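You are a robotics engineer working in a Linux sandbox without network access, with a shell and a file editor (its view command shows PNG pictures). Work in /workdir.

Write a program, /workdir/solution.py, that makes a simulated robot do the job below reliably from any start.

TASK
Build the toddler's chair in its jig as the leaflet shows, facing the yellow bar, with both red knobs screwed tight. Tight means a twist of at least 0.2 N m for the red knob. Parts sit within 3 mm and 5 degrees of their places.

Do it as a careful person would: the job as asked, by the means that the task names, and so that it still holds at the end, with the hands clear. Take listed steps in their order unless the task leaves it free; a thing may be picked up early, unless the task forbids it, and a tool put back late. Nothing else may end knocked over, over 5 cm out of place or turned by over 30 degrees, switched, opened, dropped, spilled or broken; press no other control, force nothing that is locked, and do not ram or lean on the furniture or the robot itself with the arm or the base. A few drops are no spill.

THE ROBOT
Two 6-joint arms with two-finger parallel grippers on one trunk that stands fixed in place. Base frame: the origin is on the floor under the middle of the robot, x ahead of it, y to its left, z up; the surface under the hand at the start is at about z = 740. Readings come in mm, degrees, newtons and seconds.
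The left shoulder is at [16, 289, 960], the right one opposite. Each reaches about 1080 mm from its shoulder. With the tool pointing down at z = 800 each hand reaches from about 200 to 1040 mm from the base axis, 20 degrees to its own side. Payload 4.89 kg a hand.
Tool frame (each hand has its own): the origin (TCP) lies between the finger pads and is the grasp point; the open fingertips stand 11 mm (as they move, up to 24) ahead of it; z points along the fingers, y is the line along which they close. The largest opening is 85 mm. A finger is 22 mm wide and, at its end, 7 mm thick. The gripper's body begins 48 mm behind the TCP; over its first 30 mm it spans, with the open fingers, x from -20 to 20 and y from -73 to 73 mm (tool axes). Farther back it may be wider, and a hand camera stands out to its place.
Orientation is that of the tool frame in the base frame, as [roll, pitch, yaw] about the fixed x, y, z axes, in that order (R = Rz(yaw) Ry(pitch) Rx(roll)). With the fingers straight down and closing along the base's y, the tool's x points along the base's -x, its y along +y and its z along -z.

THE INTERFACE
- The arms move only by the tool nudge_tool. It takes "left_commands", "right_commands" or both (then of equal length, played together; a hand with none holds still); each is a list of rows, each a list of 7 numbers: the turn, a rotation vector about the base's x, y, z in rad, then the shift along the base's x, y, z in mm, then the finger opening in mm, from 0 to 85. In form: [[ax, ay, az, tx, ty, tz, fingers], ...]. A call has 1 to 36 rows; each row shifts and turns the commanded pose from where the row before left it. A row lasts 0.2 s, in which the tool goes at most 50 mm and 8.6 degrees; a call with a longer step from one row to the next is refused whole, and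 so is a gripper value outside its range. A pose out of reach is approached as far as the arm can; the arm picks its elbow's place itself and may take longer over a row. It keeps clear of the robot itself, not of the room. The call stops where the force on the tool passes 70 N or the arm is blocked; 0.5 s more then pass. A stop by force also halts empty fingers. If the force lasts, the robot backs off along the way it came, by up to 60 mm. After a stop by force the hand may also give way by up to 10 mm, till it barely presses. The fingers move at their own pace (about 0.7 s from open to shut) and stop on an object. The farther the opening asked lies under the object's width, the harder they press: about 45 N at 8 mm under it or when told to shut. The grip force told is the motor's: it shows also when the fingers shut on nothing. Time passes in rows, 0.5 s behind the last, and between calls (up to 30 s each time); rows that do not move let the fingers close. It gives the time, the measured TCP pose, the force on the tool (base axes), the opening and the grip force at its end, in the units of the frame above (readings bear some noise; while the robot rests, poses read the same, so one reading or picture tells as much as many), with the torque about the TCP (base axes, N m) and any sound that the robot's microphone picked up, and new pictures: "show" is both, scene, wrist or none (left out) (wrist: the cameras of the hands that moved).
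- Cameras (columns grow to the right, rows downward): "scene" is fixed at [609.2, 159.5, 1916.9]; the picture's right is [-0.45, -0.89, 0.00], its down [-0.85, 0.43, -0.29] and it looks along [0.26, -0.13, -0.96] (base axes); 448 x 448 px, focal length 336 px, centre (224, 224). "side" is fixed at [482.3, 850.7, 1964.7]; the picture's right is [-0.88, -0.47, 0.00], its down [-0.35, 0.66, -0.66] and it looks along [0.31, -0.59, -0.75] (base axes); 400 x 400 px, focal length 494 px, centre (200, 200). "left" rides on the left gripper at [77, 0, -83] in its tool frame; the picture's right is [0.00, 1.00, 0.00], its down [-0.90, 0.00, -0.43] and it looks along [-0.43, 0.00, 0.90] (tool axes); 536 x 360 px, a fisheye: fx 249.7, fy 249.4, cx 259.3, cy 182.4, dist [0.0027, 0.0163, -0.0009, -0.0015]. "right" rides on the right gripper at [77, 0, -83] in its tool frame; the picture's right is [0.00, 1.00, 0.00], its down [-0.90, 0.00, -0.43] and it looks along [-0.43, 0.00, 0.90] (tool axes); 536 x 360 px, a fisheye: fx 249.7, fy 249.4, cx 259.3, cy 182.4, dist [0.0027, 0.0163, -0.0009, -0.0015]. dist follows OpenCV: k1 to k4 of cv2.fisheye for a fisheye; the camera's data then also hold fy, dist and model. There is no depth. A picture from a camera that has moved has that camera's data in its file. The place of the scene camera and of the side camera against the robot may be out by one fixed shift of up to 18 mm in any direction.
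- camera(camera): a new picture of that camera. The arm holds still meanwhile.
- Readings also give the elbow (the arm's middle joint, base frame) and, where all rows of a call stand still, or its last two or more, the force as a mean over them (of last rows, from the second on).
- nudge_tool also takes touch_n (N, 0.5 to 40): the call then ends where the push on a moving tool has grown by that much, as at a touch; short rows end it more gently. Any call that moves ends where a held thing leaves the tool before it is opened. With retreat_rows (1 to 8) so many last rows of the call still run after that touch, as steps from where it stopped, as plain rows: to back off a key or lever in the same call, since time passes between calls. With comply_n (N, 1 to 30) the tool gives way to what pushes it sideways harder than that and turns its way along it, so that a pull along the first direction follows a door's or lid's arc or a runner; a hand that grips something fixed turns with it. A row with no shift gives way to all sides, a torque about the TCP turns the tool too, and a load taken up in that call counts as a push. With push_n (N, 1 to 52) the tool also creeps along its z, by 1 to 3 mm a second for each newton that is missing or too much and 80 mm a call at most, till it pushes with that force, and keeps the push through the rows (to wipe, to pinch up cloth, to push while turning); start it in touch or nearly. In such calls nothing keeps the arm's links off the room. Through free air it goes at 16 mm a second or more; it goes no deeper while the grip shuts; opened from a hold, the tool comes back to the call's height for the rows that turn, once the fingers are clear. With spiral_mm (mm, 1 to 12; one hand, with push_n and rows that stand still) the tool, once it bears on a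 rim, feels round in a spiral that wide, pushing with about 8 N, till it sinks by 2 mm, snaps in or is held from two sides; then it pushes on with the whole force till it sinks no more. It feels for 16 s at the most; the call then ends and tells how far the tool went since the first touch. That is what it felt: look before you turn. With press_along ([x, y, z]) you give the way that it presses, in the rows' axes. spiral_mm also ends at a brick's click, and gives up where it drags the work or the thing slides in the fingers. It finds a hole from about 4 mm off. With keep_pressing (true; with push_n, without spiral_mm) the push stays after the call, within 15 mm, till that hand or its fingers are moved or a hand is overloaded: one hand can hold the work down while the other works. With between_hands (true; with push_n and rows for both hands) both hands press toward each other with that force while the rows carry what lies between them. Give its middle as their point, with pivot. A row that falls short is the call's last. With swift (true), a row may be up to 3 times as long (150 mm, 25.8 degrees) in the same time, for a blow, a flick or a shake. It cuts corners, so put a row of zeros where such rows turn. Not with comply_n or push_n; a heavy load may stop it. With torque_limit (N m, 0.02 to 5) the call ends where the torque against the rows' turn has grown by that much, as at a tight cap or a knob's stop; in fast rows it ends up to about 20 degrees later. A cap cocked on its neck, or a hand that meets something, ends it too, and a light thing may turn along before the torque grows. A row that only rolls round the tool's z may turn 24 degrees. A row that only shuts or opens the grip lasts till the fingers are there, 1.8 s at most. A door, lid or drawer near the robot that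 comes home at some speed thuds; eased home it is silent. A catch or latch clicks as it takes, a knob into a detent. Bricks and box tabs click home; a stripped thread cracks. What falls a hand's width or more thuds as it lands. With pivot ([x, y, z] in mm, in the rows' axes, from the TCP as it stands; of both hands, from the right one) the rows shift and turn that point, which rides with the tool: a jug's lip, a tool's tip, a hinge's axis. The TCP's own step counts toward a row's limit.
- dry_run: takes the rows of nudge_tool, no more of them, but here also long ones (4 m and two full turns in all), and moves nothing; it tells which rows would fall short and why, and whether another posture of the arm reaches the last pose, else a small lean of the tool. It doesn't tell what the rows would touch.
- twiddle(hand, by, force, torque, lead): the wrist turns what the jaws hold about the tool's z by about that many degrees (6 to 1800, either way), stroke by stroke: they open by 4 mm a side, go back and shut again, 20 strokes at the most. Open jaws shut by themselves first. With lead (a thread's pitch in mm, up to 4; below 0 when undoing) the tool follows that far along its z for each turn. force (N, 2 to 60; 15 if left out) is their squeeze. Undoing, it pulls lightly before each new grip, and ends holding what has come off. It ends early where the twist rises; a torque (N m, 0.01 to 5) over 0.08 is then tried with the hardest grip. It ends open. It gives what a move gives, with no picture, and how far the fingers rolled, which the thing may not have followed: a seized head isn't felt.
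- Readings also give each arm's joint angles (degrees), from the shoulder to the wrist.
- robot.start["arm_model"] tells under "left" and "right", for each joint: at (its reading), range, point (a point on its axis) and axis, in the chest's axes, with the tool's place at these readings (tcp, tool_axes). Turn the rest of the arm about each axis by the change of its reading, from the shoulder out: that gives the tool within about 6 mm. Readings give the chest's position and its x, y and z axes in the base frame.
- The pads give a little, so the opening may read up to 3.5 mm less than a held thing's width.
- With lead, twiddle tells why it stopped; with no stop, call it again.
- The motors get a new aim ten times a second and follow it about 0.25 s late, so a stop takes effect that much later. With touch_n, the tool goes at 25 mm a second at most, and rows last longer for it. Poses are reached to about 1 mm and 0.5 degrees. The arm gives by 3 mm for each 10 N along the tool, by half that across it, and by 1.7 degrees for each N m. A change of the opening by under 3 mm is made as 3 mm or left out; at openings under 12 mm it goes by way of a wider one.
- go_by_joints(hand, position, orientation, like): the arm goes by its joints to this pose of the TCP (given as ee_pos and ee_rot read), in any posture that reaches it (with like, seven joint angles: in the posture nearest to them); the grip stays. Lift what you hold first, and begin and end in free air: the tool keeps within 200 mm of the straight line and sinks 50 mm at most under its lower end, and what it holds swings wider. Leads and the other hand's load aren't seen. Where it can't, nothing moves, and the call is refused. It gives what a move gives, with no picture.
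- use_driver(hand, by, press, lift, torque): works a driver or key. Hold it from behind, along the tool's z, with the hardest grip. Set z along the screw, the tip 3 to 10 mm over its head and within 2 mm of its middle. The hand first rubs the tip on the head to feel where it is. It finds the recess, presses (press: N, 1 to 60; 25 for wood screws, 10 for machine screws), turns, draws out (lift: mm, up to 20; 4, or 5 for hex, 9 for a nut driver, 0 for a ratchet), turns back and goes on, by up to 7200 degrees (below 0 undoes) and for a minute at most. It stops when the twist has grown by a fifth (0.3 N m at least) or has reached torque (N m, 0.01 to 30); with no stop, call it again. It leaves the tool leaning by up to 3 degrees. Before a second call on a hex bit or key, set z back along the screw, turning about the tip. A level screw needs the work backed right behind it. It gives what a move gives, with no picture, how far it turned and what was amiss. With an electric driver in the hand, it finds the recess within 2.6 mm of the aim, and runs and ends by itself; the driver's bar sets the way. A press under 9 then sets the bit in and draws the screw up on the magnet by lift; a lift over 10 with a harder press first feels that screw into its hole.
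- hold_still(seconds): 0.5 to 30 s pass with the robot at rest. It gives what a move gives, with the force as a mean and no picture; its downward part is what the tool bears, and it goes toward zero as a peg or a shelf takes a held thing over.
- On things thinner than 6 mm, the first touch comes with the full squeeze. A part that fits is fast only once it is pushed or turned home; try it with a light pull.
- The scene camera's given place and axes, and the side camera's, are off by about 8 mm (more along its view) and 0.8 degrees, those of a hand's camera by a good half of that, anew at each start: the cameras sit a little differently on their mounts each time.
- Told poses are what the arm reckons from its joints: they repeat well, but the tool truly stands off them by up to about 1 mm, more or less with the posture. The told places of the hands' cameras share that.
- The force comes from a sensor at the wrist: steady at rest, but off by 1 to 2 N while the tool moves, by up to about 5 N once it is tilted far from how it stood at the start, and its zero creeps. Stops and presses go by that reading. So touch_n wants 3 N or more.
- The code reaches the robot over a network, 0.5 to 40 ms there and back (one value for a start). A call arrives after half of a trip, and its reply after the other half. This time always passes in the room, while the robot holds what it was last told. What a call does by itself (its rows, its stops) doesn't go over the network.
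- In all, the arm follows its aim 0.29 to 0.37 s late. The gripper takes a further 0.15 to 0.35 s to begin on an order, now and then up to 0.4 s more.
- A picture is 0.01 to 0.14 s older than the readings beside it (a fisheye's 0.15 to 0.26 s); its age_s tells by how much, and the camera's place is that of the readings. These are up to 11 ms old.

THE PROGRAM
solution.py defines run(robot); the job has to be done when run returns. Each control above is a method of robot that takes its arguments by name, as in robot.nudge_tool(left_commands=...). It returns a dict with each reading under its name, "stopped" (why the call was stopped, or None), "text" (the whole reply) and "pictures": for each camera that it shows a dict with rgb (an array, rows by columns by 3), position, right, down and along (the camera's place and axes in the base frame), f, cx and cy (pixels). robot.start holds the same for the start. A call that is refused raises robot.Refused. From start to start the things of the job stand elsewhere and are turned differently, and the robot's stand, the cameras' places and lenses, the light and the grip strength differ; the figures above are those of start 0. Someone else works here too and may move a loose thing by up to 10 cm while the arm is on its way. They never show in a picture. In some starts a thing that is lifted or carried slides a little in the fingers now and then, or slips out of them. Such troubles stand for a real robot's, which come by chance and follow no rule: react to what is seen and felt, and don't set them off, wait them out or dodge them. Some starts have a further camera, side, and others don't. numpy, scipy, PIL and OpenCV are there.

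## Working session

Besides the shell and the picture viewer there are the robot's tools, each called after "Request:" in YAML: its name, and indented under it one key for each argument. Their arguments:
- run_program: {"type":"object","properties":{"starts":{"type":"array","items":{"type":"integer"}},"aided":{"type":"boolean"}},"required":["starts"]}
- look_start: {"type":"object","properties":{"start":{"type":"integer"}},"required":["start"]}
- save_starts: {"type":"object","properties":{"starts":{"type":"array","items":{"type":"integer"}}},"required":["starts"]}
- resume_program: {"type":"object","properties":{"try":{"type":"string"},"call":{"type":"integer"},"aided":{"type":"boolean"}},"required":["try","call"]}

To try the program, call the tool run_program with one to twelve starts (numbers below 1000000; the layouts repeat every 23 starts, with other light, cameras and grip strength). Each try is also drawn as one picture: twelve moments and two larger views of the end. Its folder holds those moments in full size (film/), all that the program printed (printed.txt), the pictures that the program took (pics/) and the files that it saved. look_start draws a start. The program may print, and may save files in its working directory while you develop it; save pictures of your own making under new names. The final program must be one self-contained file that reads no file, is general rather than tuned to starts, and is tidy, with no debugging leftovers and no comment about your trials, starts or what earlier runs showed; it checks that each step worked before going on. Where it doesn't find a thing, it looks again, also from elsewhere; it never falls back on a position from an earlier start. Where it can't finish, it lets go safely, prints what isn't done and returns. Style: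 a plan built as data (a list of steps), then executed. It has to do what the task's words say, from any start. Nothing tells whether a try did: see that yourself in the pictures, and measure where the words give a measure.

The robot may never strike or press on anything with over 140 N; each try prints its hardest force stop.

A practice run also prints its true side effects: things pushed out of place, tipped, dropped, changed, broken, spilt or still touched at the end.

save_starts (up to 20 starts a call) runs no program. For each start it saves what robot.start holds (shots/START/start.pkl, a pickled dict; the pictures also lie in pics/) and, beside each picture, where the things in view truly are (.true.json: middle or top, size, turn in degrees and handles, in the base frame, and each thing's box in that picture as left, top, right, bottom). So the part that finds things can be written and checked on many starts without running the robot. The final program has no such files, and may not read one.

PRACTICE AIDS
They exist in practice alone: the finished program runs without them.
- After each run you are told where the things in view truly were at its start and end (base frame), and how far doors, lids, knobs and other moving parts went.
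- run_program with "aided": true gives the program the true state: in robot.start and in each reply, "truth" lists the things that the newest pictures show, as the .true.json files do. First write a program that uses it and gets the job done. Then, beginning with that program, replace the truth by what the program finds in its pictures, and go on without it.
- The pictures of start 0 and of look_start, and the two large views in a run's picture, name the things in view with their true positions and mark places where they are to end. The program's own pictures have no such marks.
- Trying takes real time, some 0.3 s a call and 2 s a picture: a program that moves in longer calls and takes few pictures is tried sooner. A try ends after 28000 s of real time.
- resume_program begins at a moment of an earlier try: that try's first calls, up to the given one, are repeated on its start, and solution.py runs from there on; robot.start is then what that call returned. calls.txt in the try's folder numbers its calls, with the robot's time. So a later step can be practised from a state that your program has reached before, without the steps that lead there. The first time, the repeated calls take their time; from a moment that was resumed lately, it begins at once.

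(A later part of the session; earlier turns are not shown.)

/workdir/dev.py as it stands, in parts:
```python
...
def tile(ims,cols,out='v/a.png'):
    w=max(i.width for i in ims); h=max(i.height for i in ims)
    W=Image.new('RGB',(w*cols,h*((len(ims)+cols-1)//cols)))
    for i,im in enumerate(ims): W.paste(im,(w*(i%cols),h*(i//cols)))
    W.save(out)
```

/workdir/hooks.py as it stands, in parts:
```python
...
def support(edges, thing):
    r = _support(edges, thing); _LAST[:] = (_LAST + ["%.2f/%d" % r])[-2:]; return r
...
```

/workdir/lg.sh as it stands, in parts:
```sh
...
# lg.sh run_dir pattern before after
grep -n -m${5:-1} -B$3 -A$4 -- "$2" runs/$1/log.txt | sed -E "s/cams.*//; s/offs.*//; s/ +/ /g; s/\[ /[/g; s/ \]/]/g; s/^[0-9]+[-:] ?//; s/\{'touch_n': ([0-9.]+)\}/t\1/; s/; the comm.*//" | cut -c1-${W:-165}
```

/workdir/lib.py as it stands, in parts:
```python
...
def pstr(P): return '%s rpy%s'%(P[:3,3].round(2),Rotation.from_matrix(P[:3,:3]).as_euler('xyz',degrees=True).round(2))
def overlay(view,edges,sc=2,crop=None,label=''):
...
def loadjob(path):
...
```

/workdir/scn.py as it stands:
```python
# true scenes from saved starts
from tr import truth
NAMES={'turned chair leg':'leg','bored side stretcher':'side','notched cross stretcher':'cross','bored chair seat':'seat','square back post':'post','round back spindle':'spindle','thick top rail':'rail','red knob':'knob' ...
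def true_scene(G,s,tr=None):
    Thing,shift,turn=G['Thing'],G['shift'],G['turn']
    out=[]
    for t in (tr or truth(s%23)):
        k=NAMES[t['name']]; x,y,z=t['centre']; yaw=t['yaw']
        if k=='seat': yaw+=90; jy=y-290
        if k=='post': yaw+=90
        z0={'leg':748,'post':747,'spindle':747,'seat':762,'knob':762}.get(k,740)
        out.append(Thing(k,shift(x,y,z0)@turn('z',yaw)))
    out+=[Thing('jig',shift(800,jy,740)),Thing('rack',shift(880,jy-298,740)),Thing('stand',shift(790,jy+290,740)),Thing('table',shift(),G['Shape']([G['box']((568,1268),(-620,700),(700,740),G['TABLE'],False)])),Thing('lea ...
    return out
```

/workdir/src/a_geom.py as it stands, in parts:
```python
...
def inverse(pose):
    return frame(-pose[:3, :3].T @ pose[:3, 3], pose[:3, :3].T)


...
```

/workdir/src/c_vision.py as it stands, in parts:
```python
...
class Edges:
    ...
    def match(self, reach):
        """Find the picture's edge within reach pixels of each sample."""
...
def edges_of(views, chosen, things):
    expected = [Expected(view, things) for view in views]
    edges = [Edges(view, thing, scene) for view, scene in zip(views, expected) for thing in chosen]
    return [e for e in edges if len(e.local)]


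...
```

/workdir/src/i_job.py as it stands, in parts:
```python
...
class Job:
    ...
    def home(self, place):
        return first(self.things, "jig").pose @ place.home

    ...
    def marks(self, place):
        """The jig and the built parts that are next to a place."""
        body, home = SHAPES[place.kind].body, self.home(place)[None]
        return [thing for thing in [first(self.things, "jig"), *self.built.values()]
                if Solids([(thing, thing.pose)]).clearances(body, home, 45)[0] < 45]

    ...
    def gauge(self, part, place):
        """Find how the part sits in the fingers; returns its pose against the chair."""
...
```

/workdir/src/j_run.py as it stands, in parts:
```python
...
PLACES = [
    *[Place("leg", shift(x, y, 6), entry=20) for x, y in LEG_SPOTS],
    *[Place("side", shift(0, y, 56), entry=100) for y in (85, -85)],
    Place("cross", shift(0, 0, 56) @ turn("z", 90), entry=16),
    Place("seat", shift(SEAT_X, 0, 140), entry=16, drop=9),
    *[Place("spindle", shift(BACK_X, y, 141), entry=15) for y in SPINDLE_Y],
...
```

```bash
cd /workdir && for s in 1 3 12 14 16 22; do echo == $s; awk '/STEP fit a cross/{f=1} /STEP fit a seat/{f=0} f' runs/020_start$s/log.txt | grep "gauge\|touch_n': [568]\|  take\| 32 " | sed -E "s/cams.*//; s/offs.*//; s/ +/ /g; s/\[ /[/g; s/ \]/]/g; s/\{'touch_n': ([0-9.]+)\}/t\1/; s/; the comm.*//; s/stopped in row/row/; s/\(left hand\)//; s/\(right hand\)//; s/ T \[.*//" | cut -c1-170 | head -12; done
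```

```text
== 1
 take cross left score 6.3 [612.9 -89.7 740.] rpy[0. 0. 89.3] way [-0. -0. 1.] goal [799. -0.5 796.] rpy[0. 0. 90.]
 gauge cross ['0.62/148', '0.62/148'] vs home [0.6 0.5 30.2] rpy[0.7 0.8 -0.2] hold [-0.7 1.2 26.4] rpy[-179.3 -0.7 -179.9] 
 #219 511s l 23 t5 [801. -2. 830.2] rpy[-179.2 0.3 -89.5] dev [1. -0.4 9.] [-0.36 -0.1 0.27] F [0.3, -0.9, 0.9]
 #220 518s l 32 [799.9 -1.4 829.2] rpy[-179.5 1.2 -89.9] dev [-0.1 0.2 0.5] [0.54 0.21 -0.13] F [0.4, -0.9, -0.2]
 #221 520s l 8 t6 [799.7 -1.7 822.9] rpy[-179.6 0.8 -90.] dev [-0.3 -0.1 1.7] [0.14 0.31 -0.23] F [-0.3, 0.2, 2.7]
 gauge cross ['0.51/145', '0.51/145'] vs home [0.1 -0.1 0.1] rpy[-0.2 -0.1 -0.1] hold [-0.7 0.9 26.4] rpy[-179.9 -0.6 -179.9] 
== 3
 take cross left score 6.3 [608. -31. 740.] rpy[0. 0. 85.8] way [-0. -0. 1.] goal [798.9 49.5 796.] rpy[0. 0. 90.]
 gauge cross ['0.45/129', '0.47/125'] vs home [8.8 1. 31.4] rpy[0.8 1.2 0.3] hold [-7.8 1.2 25.2] rpy[-179.1 -1.6 179.7] 
 gauge cross ['0.50/128', '0.50/129'] vs home [3.1 0.1 31.3] rpy[0.5 -0.9 -0.1] hold [-10.8 1.5 24.5] rpy[-178.7 -0.8 179.7] 
 gauge cross ['0.52/122', '0.52/122'] vs home [1. -0.4 31.] rpy[0.1 -0.5 -0.2] hold [-10.9 1.5 24.4] rpy[-178.5 -0.5 179.7] 
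 #287 642s l 23 t5 [799.9 38.6 821.8] rpy[-178.6 0.1 -90.3] dev [0.2 0.3 2.5] [-0.27 0.18 -0.05] F [-0.6, 0.4, 3.8]
 gauge cross ['0.65/170', '0.65/170'] vs home [0.4 -0.7 0.6] rpy[-1.6 -0.1 -0.3] hold [-11.2 1.1 24.9] rpy[179.7 0.2 -180.] 
== 12
 take cross left score 4.2 [935.3 440.4 740.] rpy[0. 0. 91.9] way [-0.01 0.26 0.97] goal [799.7 50.5 796.] rpy[0. 0. 90.]
 gauge cross ['0.72/220', '0.72/220'] vs home [0.4 1.3 29.6] rpy[0.5 0.6 -0.1] hold [-27.6 -0.4 38.3] rpy[-179.2 14.8 -0.1] 
 #246 596s l 23 t5 [800.1 86.7 825.9] rpy[178.9 14.9 89.7] dev [-0.1 -0.2 1.5] [-0.22 -0.16 0.] F [-0.7, 0.3, 2.4]
 gauge cross ['0.66/195', '0.66/195'] vs home [-0.3 0.2 0.] rpy[0.5 0.3 -0.] hold [-27.6 -0.9 38.2] rpy[-178.6 14.7 -0.] 
== 14
 take cross right score 6.3 [614. -51.1 740.] rpy[0. 0. 90.2] way [0. -0. 1.] goal [799.5 -50. 796.] rpy[0. 0. 89.9]
 gauge cross ['0.61/162', '0.61/162'] vs home [-0.1 0.9 29.1] rpy[1.3 -0.3 -0.4] hold [0.4 0.8 27.1] rpy[-179. 0.5 -179.7] 
 #241 556s r 23 t5 [798.7 -49.8 822.7] rpy[-178.8 -0.2 -89.9] dev [-0.6 -0.1 0.7] [0.3 -0.03 -0.27] F [-0.4, -1.5, 2.7]
 gauge cross ['0.57/137', '0.53/135'] vs home [0.1 0.1 -1.] rpy[-0. -0.5 -0.2] hold [0.2 0.6 27.2] rpy[-179. 0.7 -179.6] 
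== 16
 take cross left score 6.3 [605.4 97.7 740.] rpy[0. 0. 90.1] way [0. -0. 1.] goal [799. 50.3 796.] rpy[0. 0. 90.]
 gauge cross ['0.60/148', '0.60/148'] vs home [0.8 2.2 29.5] rpy[1.3 0.8 0.5] hold [-0.5 1.3 26.6] rpy[-178.7 -1.1 -180.] 
 gauge cross ['0.61/149', '0.60/149'] vs home [0.7 1. 29.3] rpy[0.5 -0.4 0.5] hold [-0.2 1.6 26.8] rpy[-178.1 -0.9 -179.9] 
 #278 630s l 23 t5 [799.9 49.9 822.7] rpy[-178.3 0.4 -89.9] dev [0.3 0.1 1.3] [-0.43 0.18 -0.05] F [-0.4, 0.8, 2.7]
 gauge cross ['0.51/155', '0.48/157'] vs home [-0.1 -0.2 -0.7] rpy[0.2 0.9 -0.1] hold [-0. 1.5 27.2] rpy[-178. -1.2 -179.9] 
== 22
 take cross left score 6.3 [613. 53. 740.] rpy[0. 0. 91.2] way [0. -0. 1.] goal [799. 150.2 796.] rpy[0. 0. 90.]
 gauge cross ['0.52/168', '0.67/153'] vs home [11.8 1.3 31.2] rpy[0.7 -0.3 -0.1] hold [-10.7 1.5 25.4] rpy[-179.5 0.5 179.9] 
 gauge cross ['0.75/205', '0.75/205'] vs home [0.4 -0.9 29.6] rpy[-0.5 -0.1 -0.1] hold [-10.8 1.5 25.5] rpy[180. 0.3 179.9] 
 #236 556s l 23 t5 [801.5 138.8 822.] rpy[-180. -0.3 -90.1] dev [0.6 -0.1 1.6] [0.03 0.15 -0.11] F [-0.7, 0.6, 3.8]
 gauge cross ['0.62/171', '0.62/171'] vs home [0.1 -0.4 0.1] rpy[0.1 -0. -0.] hold [-10.9 1.6 25.7] rpy[180. 0.3 179.9] 
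```

```bash
cd /workdir && awk '/STEP fit a cross/{f=1} /STEP fit a seat/{f=0} f' runs/020_start10/log.txt | grep "look0\|cross\|#25[3-7]" | cut -c1-190 | sed -n '1,6p;20,60p'; cat > t/g1.py <<'E'
from lib import *
import sys
ims=[]
for f in sys.argv[1:]:
    job,views=loadjob(f)
    part=next(t for t in job.things if t.hand); place=next(p for p in PLACES if p not in job.built)
    job.cell.look=lambda *h:views
    print(pstr(part.pose)); pose=job.gauge(part,place); print(pstr(part.pose),pstr(inverse(job.home(place))@pose))
    E=edges_of(views,job.marks(place)+[part],job.things)
    for e in E: e.match(2)
    print(support(E,part))
    ims+=[overlay(v,E,1.6,None,f[-8:-4]) for v in views]
tile(ims,2)
E
./py t/g1.py runs/020_start10/look0211.pkl
```

```text
STEP fit a cross call 195 real 425 cpu 66 cams ['[-3.9  0.2 -0.6] rpy[-0.2  0.3 -0.1]', '[-2.7 -0.3  9.4] rpy[ 0.6 -0.2  0.2]']
  take cross right  score 6.3 [ 607.9 -351.4  740. ] rpy[ 0.   0.  89.8] way [-0. -0.  1.] goal [799.5  -0.7 796. ] rpy[ 0.  0. 90.]
    look0199 ('right',)
  confirm cross True 0.62/207 [ 607.5 -351.5  740. ] rpy[ 0.   0.  89.8]
    look0208 ('left', 'right')
  gauge cross ['0.57/168', '0.57/168'] vs home [ 1.9  0.7 28.9] rpy[ 0.4 -0.  -0.4] hold [-2.  -0.1 26.7] rpy[-179.5    0.2 -180. ] offs [array([-0.9,  0.6,  0.4]), array([-0.3,  0.9,  0.3])
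    #255 617s r 1  [ 608.5 -108.7  766.7] rpy[-178.9   -0.1  -90. ] dev [ 0.  -0.1  0. ] [0. 0. 0.] F [0.2, -0.6, -0.1] T [0.09, 0.01, 0.01] g 40.0  
    #256 619s r 6  [ 607.1 -109.3  826.8] rpy[-178.9   -0.1  -90. ] dev [-0.2 -0.8  0.1] [0. 0. 0.] F [-0.1, 0.0, -0.8] T [0.0, -0.02, 0.0] g 40.0  
    look0257 ('right',)
  confirm cross True 0.87/193 [608.5 -97.6 740. ] rpy[ 0.   0.  89.9]
    look0261 ('left',)
    look0263 ('left',)
    look0265 ('left',)
    look0267 ('left',)
    look0269 ('left',)
    look0272 ('right',)
    look0274 ('right',)
    look0276 ('right',)
    look0278 ('right',)
    look0280 ('right',)
  confirm cross True 0.90/733 [608.8 -96.4 740. ] rpy[ 0.   0.  89.9]
STEP fit a cross call 281 real 589 cpu 76 cams ['[-3.2  0.7  0.1] rpy[-0.2  0.2  0. ]', '[-2.1 -0.4  9.7] rpy[ 0.6 -0.2  0.3]']
  take cross left  score 6.3 [608.8 -96.4 740. ] rpy[ 0.   0.  89.9] way [-0. -0.  1.] goal [799.5  -0.7 796. ] rpy[ 0.  0. 90.]
    look0284 ('left',)
  confirm cross True 0.93/226 [608.4 -96.4 740. ] rpy[ 0.   0.  89.9]
    look0295 ('left', 'right')
  gauge cross ['0.69/179', '0.69/179'] vs home [-1.3  0.7 29.2] rpy[ 0.9  0.4 -0. ] hold [ 0.3  0.9 27.5] rpy[-179.    -0.5 -179.9] offs [array([ 1. , -0.1, -0.1]), array([-0.6, -0.7,  0.1])
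    look0300 ('left', 'right')
  gauge cross ['0.53/132', '0.54/133'] vs home [ 0.2 -0.2 -1. ] rpy[ 0.2  0.6 -0. ] hold [-0.2  0.8 27.9] rpy[-178.8   -0.6 -180. ] offs [array([ 0.8,  0. , -0.1]), array([-0.5, -0.9,  0.2])
    look0304 ('left', 'right')
[-2.01 -0.05 26.7 ] rpy[-179.49    0.18 -179.97]
[-2.57  0.11 26.65] rpy[-179.02    0.28 -179.95] [ 0.6  -0.04 29.58] rpy[ 0.28 -0.19 -0.39]
(np.float64(0.6178343949044586), 154)
```

View /workdir/v/a.png

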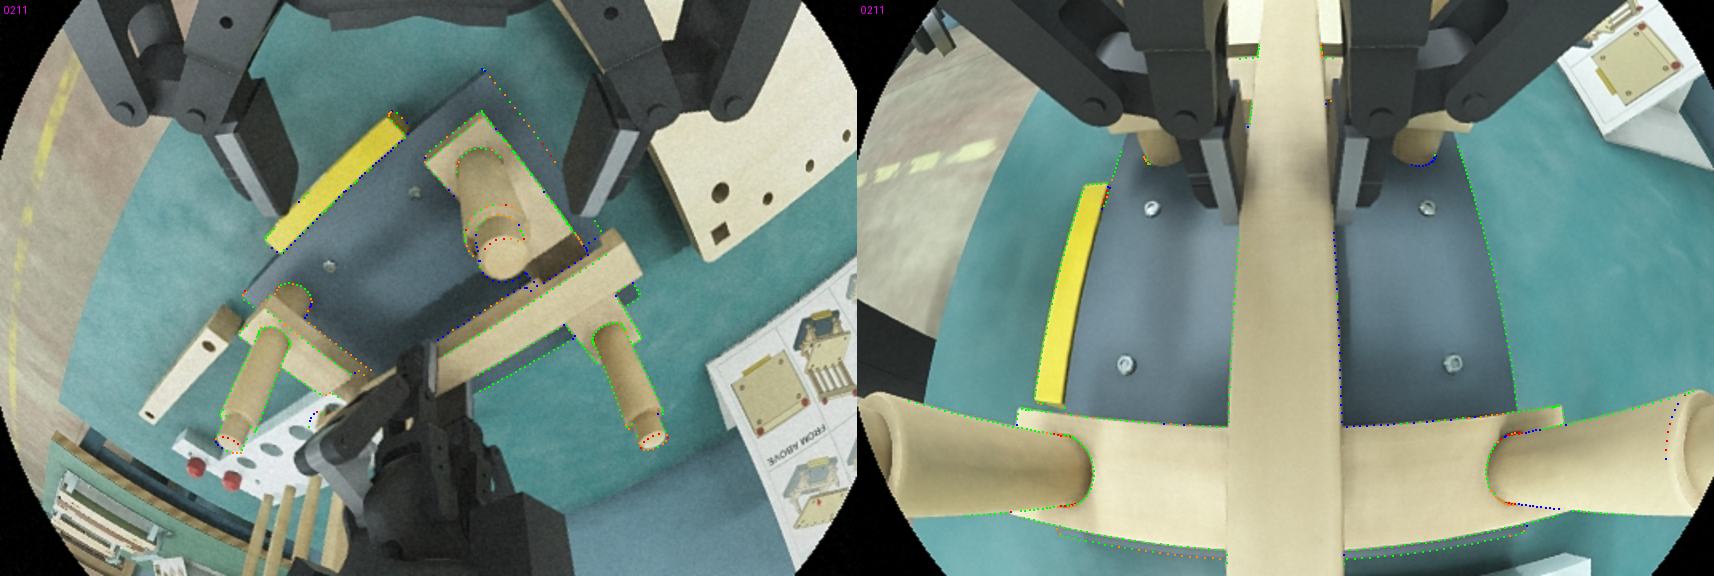

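```bash
cd /workdir && for s in 1 3 6 10 12 14 16 22; do echo == $s; awk '/watching/{f=1} f&&/gauge/{print; f=0}' runs/020_start$s/log.txt | sed -E "s/hold.*//; s/\['.*'\] vs home//; s/ +/ /g; s/\[ /[/g; s/ \]/]/g; s/gauge //; s/rpy//" | tr '\n' ';' ; echo; done
```

```text
== 1
 leg [-1.5 -0.8 34.5] [0. 0.2 -0.1] ; leg [0.5 0.4 33.9] [0.3 -0. -0.] ; leg [-0.5 0. 34.6] [0.1 0.2 0.1] ; leg [0.4 -0.4 34.4] [0.2 0. -0.4] ; side [-3. 0.8 114.6] [-0.1 0.6 180.] ; side [-0.7 -1.2 110.4] [0.7 -3.8 -179.8] ; cross [0.6 0.5 30.2] [0.7 0.8 -0.2] ; seat [1.5 -0.1 27.3] [0.3 1.6 -0.1] ; spindle [1.5 -0.3 29.8] [-0.2 -0.3 -0.] ; spindle [-0.5 0.7 28.6] [0.1 -0.2 15.] ; spindle [0.4 0. 29.6] [-0.4 -0.3 15.] ; post [-2.8 0.2 28.7] [-0.3 0.2 0.3] ;
== 3
 leg [-0.2 -1.2 34.3] [0.2 -0.2 -0.1] ; leg [-1.4 -2.6 34.] [-0.3 0.4 -0.1] ; leg [-0.2 -0.2 34.] [0.1 0.1 0.2] ; leg [0.3 -0.4 33.8] [0.2 -0. 0.2] ; side [-2.3 0.9 112.9] [-0.2 -0.2 -179.7] ; side [-2.2 -0.9 115.1] [-0.1 0.4 -179.9] ; cross [8.8 1. 31.4] [0.8 1.2 0.3] ; seat [1.6 -1.3 29.1] [0.3 1.9 -0.3] ; spindle [-0.1 0.6 28.8] [0. -0.1 0.1] ; spindle [-1.6 0.7 31.3] [-0. -0.1 15.1] ; spindle [-1.4 0.5 30.4] [0.3 -0.1 15.3] ;
== 6
 leg [-0.4 -1.5 33.9] [-0.3 0.1 0.1] ; leg [-0.9 -1.5 34.7] [-0.1 0.2 -0.1] ; leg [-1.6 -1.6 33.9] [0.3 0.3 -0.2] ; leg [-0.2 -2.2 34.8] [-0.4 0.2 -0.5] ; side [0.1 -0.3 114.3] [0.1 0.1 -0.2] ; side [-1.3 -1.1 113.3] [0.4 -0.2 -179.8] ;
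== 10
 leg [0.5 -0.7 34.] [-0. 0. 0.3] ; leg [0.1 -0.1 34.5] [-0.1 -0. -0.] ; leg [-0.7 0.4 34.5] [-0.1 0.4 0.1] ; leg [0.2 -0.5 33.8] [-0. 0.4 -0.1] ; side [-0.7 1.4 113.5] [-0.1 0.2 0.3] ; side [-0.8 -0.4 114.4] [-0.3 0.2 0.3] ; cross [1.9 0.7 28.9] [0.4 -0. -0.4] ; cross [-1.3 0.7 29.2] [0.9 0.4 -0.] ; seat [-0.9 -1.7 27.9] [0.2 1.2 -0.2] ; spindle [-0.1 -0.7 30.1] [0.1 -0.1 0.4] ; spindle [-0.1 -0.9 31.2] [-0.4 -0. 14.9] ; spindle [-0.5 -0.6 30.5] [-0.2 0.4 15.2] ;
== 12
 leg [0.6 -0.9 34.4] [0. -0.1 0.3] ; leg [0.2 -0. 34.5] [0.2 0.1 0.4] ; leg [-0.8 0.6 34.9] [-0. 0.2 0.4] ; leg [-0.2 0.2 34.7] [0.1 0.1 0.3] ; side [-0.4 1.4 113.5] [-0.3 -0.3 -179.8] ; side [-1. 0. 113.1] [0. 1.9 -0.1] ; cross [0.4 1.3 29.6] [0.5 0.6 -0.1] ; seat [0.3 0.9 29.5] [0.2 1.1 -0.2] ; spindle [0. 2. 28.8] [0.3 -0. 0.8] ; spindle [-0.4 0.7 31.2] [0.1 -0. 15.2] ; spindle [0.2 1.1 30.1] [0.1 -0.2 15.3] ; post [0.2 -0.6 28.3] [-0.5 -0. -0.] ; post [1.1 0.8 29.2] [0.2 -0.3 -0.3] ; rail [1.1 -5.6 61.5] [-0.1 -0. 2.7] ; knob [-2.7 -1.3 26.8] [-0.4 -0.3 15.1] ; knob [-0.4 0.2 27.] [-0.4 -1.7 -0.2] ;
== 14
 leg [1.1 1.4 34.5] [0.1 0.2 0.6] ; leg [0.1 -0.2 34.5] [0.1 0.4 -14.5] ; leg [-0.2 0.1 34.9] [0. -0. 0.3] ; leg [0.3 0.4 33.4] [0.1 0. 0.3] ; side [0.5 0.2 114.1] [-0.2 0.1 -0.] ; side [4.9 -0.9 114.8] [-0.3 -0. 179.9] ; cross [-0.1 0.9 29.1] [1.3 -0.3 -0.4] ; seat [1.4 -0.8 28.5] [-0.1 1.5 -0.3] ; spindle [-0.7 -0.4 29.7] [0.3 0.4 -0.1] ; spindle [0.7 0.5 30.6] [-0.2 0. 14.6] ; spindle [0.1 -1.3 30.] [-0.5 0.1 14.8] ;
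== 16
 leg [0.2 -0.5 34.2] [0.1 -0.2 0.1] ; leg [-1.1 -0.6 34.8] [-0.2 0.2 0.1] ; leg [2.3 1.7 34.4] [0.4 -0.4 0.4] ; leg [-0.7 -0.6 35.] [-0.1 0.2 0.5] ; side [-1.3 1. 114.5] [-0.4 0.4 180.] ; side [-0.7 0. 114.3] [0. -0.1 0.1] ; cross [0.8 2.2 29.5] [1.3 0.8 0.5] ; seat [2. -0.3 27.8] [0. 1.4 -0.2] ; spindle [0.4 -0.5 28.8] [-0.1 -0.1 0.2] ; spindle [-1.5 0.7 30.5] [-0.1 0.1 15.2] ; spindle [-1.1 0.8 28.5] [0.2 0.3 15.] ; post [-0.8 1.8 29.6] [0.3 -0.1 0.2] ; post [-0.5 0.4 29.7] [0.4 0.1 0.3] ;
== 22
 leg [0.3 -1.2 33.5] [-0.4 -0. 0.] ; leg [-0.3 -0.7 34.6] [0.2 -0. -0.5] ; leg [-1. -1.4 34.2] [0.3 0.2 -0.6] ; leg [0.1 -0.1 34.3] [-0.1 0.2 0.] ; side [-1.3 0.3 114.3] [-0.3 0.1 -179.9] ; side [-1. 0.8 113.4] [-0.3 -0.2 -0.2] ; cross [11.8 1.3 31.2] [0.7 -0.3 -0.1] ; seat [-3.5 4.9 28.5] [0. 1.1 -0.6] ; spindle [0.3 0.4 30.7] [0. -0. 0.] ; spindle [-0.5 -0.4 29.5] [-0.2 0.2 0.1] ; spindle [-0.8 -0.1 30.4] [0.4 0. 15.] ;
```

```bash
cd /workdir && awk '/STEP tighten/{f=1} f' runs/020_start12/log.txt | sed -E "s/cams.*//; s/offs.*//; s/ +/ /g; s/\[ /[/g; s/ \]/]/g; s/\{'touch_n': ([0-9.]+)\}/t\1/; s/; the comm.*//" > /tmp/t.txt; grep -n "STEP\|confirm" /tmp/t.txt; sed -n '18,26p' /tmp/t.txt | cut -c1-170; n=$(grep -n "STEP tighten" /tmp/t.txt | tail -1 | cut -d: -f1); sed -n "$((n-14)),$((n))p" /tmp/t.txt | cut -c1-170; tail -12 /tmp/t.txt | cut -c1-170; ls runs/020_start12 | grep -v look
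```

```text
1:STEP tighten a knob call 573 real 1028 cpu 153 
7: confirm knob True 0.74/28 [900.7 145.1 1086.] rpy[0. 0. 15.]
157:STEP tighten a knob call 727 real 1426 cpu 153 
163: confirm knob True 0.82/31 [901.2 -45.7 1086.] rpy[-0. 0. 0.]
300:STEP clear the hands call 868 real 1806 cpu 154 
 #589 1326s l 3 [895.8 138.3 1111.6] rpy[-179.8 53.4 -134.7] dev [1.1 -0.8 0.2] [0.2 -0.37 0.13] F [1.4, 1.0, 1.1] T [-0.23, 0.22, 0.1] g 39.0 
 #590 1328s l 1 [895.7 138.6 1111.9] rpy[-179.8 53.5 -134.7] dev [1. -0.5 0.5] [0.27 -0.44 0.13] F [1.5, 1.3, 1.0] T [-0.2, 0.2, 0.11] g 26.2 
 #591 1332s l 17 [899.7 153.2 1111.8] rpy[-179.4 53.3 105.7] dev [1.2 -0.2 0.7] [-0.38 0.27 0.21] F [-2.5, 4.0, -0.3] T [-0.34, -0.13, 0.17] g 26.2 
 #592 1333s l 1 [899.6 152.8 1111.9] rpy[-179.4 53.3 105.7] dev [1.1 -0.6 0.8] [-0.38 0.27 0.21] F [-2.2, 4.2, -0.3] T [-0.37, -0.18, 0.13] g 38.7 
 #593 1337s l 17 [895.8 138.3 1111.7] rpy[-179.5 53.4 -134.4] dev [1.1 -0.8 0.6] [0.07 -0.49 0.19] F [1.2, 1.2, 0.6] T [-0.19, 0.16, 0.06] g 38.7 
 #594 1338s l 1 [895.7 138.4 1111.9] rpy[-179.5 53.4 -134.4] dev [1. -0.7 0.8] [0.07 -0.49 0.19] F [1.0, 2.0, 0.9] T [-0.23, 0.16, 0.01] g 26.9 
 #595 1342s l 17 [899.2 152.7 1111.6] rpy[-179.9 53.1 105.4] dev [0.7 -0.7 0.9] [-0.11 0.03 0.31] F [-1.9, 4.3, 0.0] T [-0.38, -0.14, 0.1] g 26.9 
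 #596 1344s l 1 [899.2 152.8 1111.6] rpy[-179.9 53.1 105.4] dev [0.7 -0.6 0.9] [-0.11 0.03 0.31] F [-1.6, 4.1, -0.2] T [-0.34, -0.13, 0.06] g 39.7 
 #597 1348s l 17 [895.8 138.3 1112.] rpy[-179.4 53.2 -134.1] dev [1.1 -0.8 1.3] [-0.11 -0.4 0.41] F [1.4, 1.4, 0.7] T [-0.22, 0.18, 0.06] g 39.7 
 #714 1581s l 3 [895.3 149.7 1113.6] rpy[179.9 53.4 135.4] dev [0.6 -1.5 8.2] [-0.24 -0.33 0.47] F [-1.1, 2.5, 5.2] T [-0.3, -0.25, 0.1] g 23.7 
 #715 1583s l 3 [896.8 150.6 1116.3] rpy[-179.9 53.5 120.1] dev [0.3 -1.9 10.9] [-0.46 -0.2 0.01] F [-1.8, 2.3, 1.2] T [-0.35, -0.17, 0.0] g 9.3 stopped in row 3 (left ha
 #716 1584s l 3 [898.5 153.1 1111.2] rpy[179.7 53.2 104.7] dev [-0. -0.3 5.8] [-0.15 -0.23 -0.07] F [-1.7, 2.4, 13.3] T [-0.34, -0.1, 0.13] g 9.3 
 #717 1587s l 1 [898.5 153.1 1110.9] rpy[179.9 53.2 104.9] dev [-0. -0.3 5.5] [-0.18 -0.11 -0.03] F [-2.5, 4.2, 0.0] T [-0.32, -0.2, 0.15] g 39.0 
 #718 1591s l 17 [895.3 139.5 1105.] rpy[-179.8 53. -134.9] dev [0.6 0.4 -0.4] [-0.09 -0.09 -0.07] F [1.4, 1.7, 1.0] T [-0.27, 0.19, 0.03] g 39.0 
 #719 1592s l 1 [895. 139.6 1104.8] rpy[-179.8 53. -134.9] dev [0.3 0.5 -0.6] [-0.09 -0.09 -0.07] F [1.5, 1.4, 1.0] T [-0.25, 0.21, 0.07] g 26.9 
 #720 1593s l 3 [893.7 140.8 1104.7] rpy[-179.8 53. -149.2] dev [0.3 -0.1 -0.7] [-0.1 -0.06 0.63] F [1.8, 1.6, 1.0] T [-0.3, 0.1, 0.24] g 26.9 
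 #721 1594s l 3 [892.9 143.4 1105.] rpy[-179.8 53. -164.6] dev [0.4 0.5 -0.4] [-0.12 -0.03 0.23] F [1.0, 2.3, 1.6] T [-0.26, 0.12, 0.01] g 26.9 
 #722 1596s l 3 [892.5 145.5 1104.8] rpy[179.8 53.1 -179.4] dev [0.3 0.4 -0.6] [0.12 -0.1 0.75] F [0.3, 2.1, 1.6] T [-0.17, 0.17, 0.11] g 25.9 
 #723 1597s l 3 [892.5 147.7 1105.1] rpy[-179.9 53.1 165.8] dev [-0. 0.4 -0.3] [-0.08 -0.08 0.71] F [-0.2, 2.3, 0.7] T [-0.2, 0.01, 0.12] g 26.2 
 #724 1598s l 3 [894. 149.3 1105.] rpy[179.9 53. 150.1] dev [0.6 -0.1 -0.4] [0.05 -0.03 0.17] F [-1.1, 2.6, 0.4] T [-0.3, -0.03, -0.09] g 26.2 
 #725 1600s l 3 [895.4 151. 1105.3] rpy[179.8 53.1 135.5] dev [0.7 -0.2 -0.1] [0.01 -0.16 0.65] F [-0.8, 1.4, 1.4] T [-0.28, -0.13, 0.29] g 26.2 
 #726 1601s l 1 [894.4 151.4 1104.9] rpy[179.8 53.1 135.] dev [-0.3 0.2 -0.5] [0.01 -0.16 0.15] F [-2.0, 3.4, 0.1] T [-0.3, -0.14, -0.1] g 39.7 
 #727 1603s l 7 [861. 185.1 1140.1] rpy[179.8 53.1 135.] dev [0.5 -0.2 -0.9] [-0. -0. 0.] F [-1.4, 3.5, 0.3] T [-0.28, -0.09, -0.14] g 39.7 
STEP tighten a knob call 727 real 1426 cpu 153 
 #860 1865s r 3 [894.8 -42.9 1111.5] rpy[179.9 52.8 150.2] dev [0.9 -1.4 6.1] [0.15 0.14 0.27] F [2.7, -1.2, 1.6] T [-0.06, 0.37, 0.01] g 26.9 
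 #861 1867s r 1 [895.1 -41.7 1111.5] rpy[179.9 52.8 149.7] dev [1.2 -0.2 6.1] [0.15 0.14 -0.23] F [2.6, 0.6, 1.0] T [-0.01, 0.38, -0.2] g 39.0 
 #862 1870s r 15 [899.6 -54.7 1111.4] rpy[179.5 52.8 -105.6] dev [0.6 -0.7 6.] [-0.11 0.34 -0.21] F [0.0, -0.2, -0.8] T [0.13, 0.0, 0.11] g 39.0 
 #863 1872s r 1 [899.5 -54.6 1111.6] rpy[179.4 52.8 -105.6] dev [0.5 -0.6 6.2] [-0.1 0.4 -0.13] F [0.2, 0.0, -0.3] T [0.15, 0.08, 0.17] g 26.2 
 #864 1873s r 3 [897.2 -54.2 1111.6] rpy[179.6 52.8 -120.1] dev [0.2 -1.1 6.2] [-0.05 0.31 0.21] F [1.0, 0.2, 0.3] T [0.13, 0.02, 0.41] g 26.9 
 #865 1874s r 3 [895.7 -52. 1111.7] rpy[179.7 53. -134.9] dev [0.5 -0.2 6.3] [0.13 0.13 0.33] F [1.8, 0.5, 0.3] T [0.09, 0.08, 0.38] g 25.9 
 #866 1875s r 3 [894.3 -50.7 1111.7] rpy[179.7 53.2 -149.6] dev [0.4 -0.7 6.3] [0.26 -0.08 0.63] F [2.3, -0.3, 2.5] T [0.08, 0.19, 0.52] g 26.2 
 #867 1877s r 1 [894.4 -50.6 1111.2] rpy[179.5 53. -150.4] dev [0.5 -0.6 5.8] [0.26 0.15 -0.01] F [1.6, -0.2, 0.4] T [0.02, 0.21, 0.21] g 38.7 
 #868 1879s r 7 [853.5 -75.2 1153.2] rpy[179. 52.8 -150.9] dev [0.6 -0.6 5.9] [0.16 0.32 -0.1] F [2.4, 0.7, -0.2] T [-0.03, 0.22, 0.15] g 38.7 
STEP clear the hands call 868 real 1806 cpu 154 
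 #869 1883s r 19 [560.3 -479.5 1119.7] rpy[180. 10.1 179.9] dev [0.3 0.5 -0.3] [-0. -0.1 -0.1] F [1.1, 0.9, 0.7] T [-0.11, 0.19, -0.02] g 38.7 
 #870 1885s r 1 [560.3 -479.5 1119.7] rpy[180. 10.1 179.9] dev [0.3 0.5 -0.3] [-0. -0.1 -0.1] F [1.1, 0.9, 1.1] T [-0.11, 0.2, -0.03] g 85.1 
calls.txt
film
film.png
log.txt
pics
printed.txt
solution.py
```

```bash
cd /workdir && python - <<'E'
import re
for run in ('019_start0','020_start12'):
    L=open(f'runs/{run}/log.txt').read().split('STEP tighten')[1:]
    for seg in L:
        seg=seg.split('STEP')[0]
        rows=[]
        for l in seg.split('\n'):
            m=re.match(r'\s+#(\d+) \d+s (\w) (\d+) .*?\[(.*?)\] rpy\[(.*?)\] dev \[(.*?)\] \[(.*?)\] F \[(.*?)\] T \[(.*?)\] g ([\d.]+)',l)
            if m: rows.append((int(m[3]),float(m[5].split()[2]),float(m[9].split(',')[2]),float(m[10]),float(m[4].split()[2]),[float(x) for x in m[8].split(',')]))
        tot=0; out=[]
        for a,b in zip(rows,rows[1:]):
            if a[3]<30 and b[3]<30:
                d=(a[1]-b[1]+180)%360-180; tot+=d; out.append('%.2f:%.2f'%(tot/360,b[2]))
        print(run,len(rows),' '.join(out[-42:]))
E
```

```text
019_start0 0 
019_start0 0 
020_start12 153 5.21:-0.11 5.25:-0.08 5.29:0.09 5.33:0.17 5.37:-0.02 5.41:-0.12 5.46:-0.19 5.50:-0.20 5.54:-0.12 5.58:-0.02 5.62:0.03 5.66:0.16 5.71:-0.02 5.75:-0.20 5.79:-0.13 5.83:-0.23 5.87:-0.11 5.91:0.02 5.96:0.00 6.00:0.21 6.04:0.08 6.08:0.07 6.12:0.10 6.16:0.00 6.20:0.04 6.25:0.19 6.29:0.22 6.33:0.27 6.37:0.18 6.41:0.02 6.46:0.06 6.50:-0.24 6.54:0.13 6.58:0.10 6.62:0.00 6.67:0.13 6.71:0.24 6.75:0.01 6.79:0.11 6.83:0.12 6.88:-0.09 6.92:0.29
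020_start12 140 4.53:0.12 4.57:0.06 4.61:-0.09 4.66:-0.16 4.70:0.16 4.74:0.19 4.78:0.26 4.82:0.12 4.86:0.05 4.91:-0.08 4.95:-0.14 4.99:0.19 5.03:0.19 5.07:0.22 5.11:0.12 5.16:0.09 5.20:-0.01 5.24:-0.10 5.28:0.21 5.32:0.23 5.36:0.23 5.41:0.13 5.45:0.08 5.49:-0.03 5.53:-0.12 5.57:0.20 5.61:0.24 5.66:0.24 5.70:0.19 5.74:0.04 5.78:-0.04 5.82:-0.08 5.86:0.21 5.90:0.26 5.95:0.20 5.99:0.22 6.03:0.20 6.07:0.15 6.11:0.01 6.15:0.41 6.19:0.38 6.23:0.52
```

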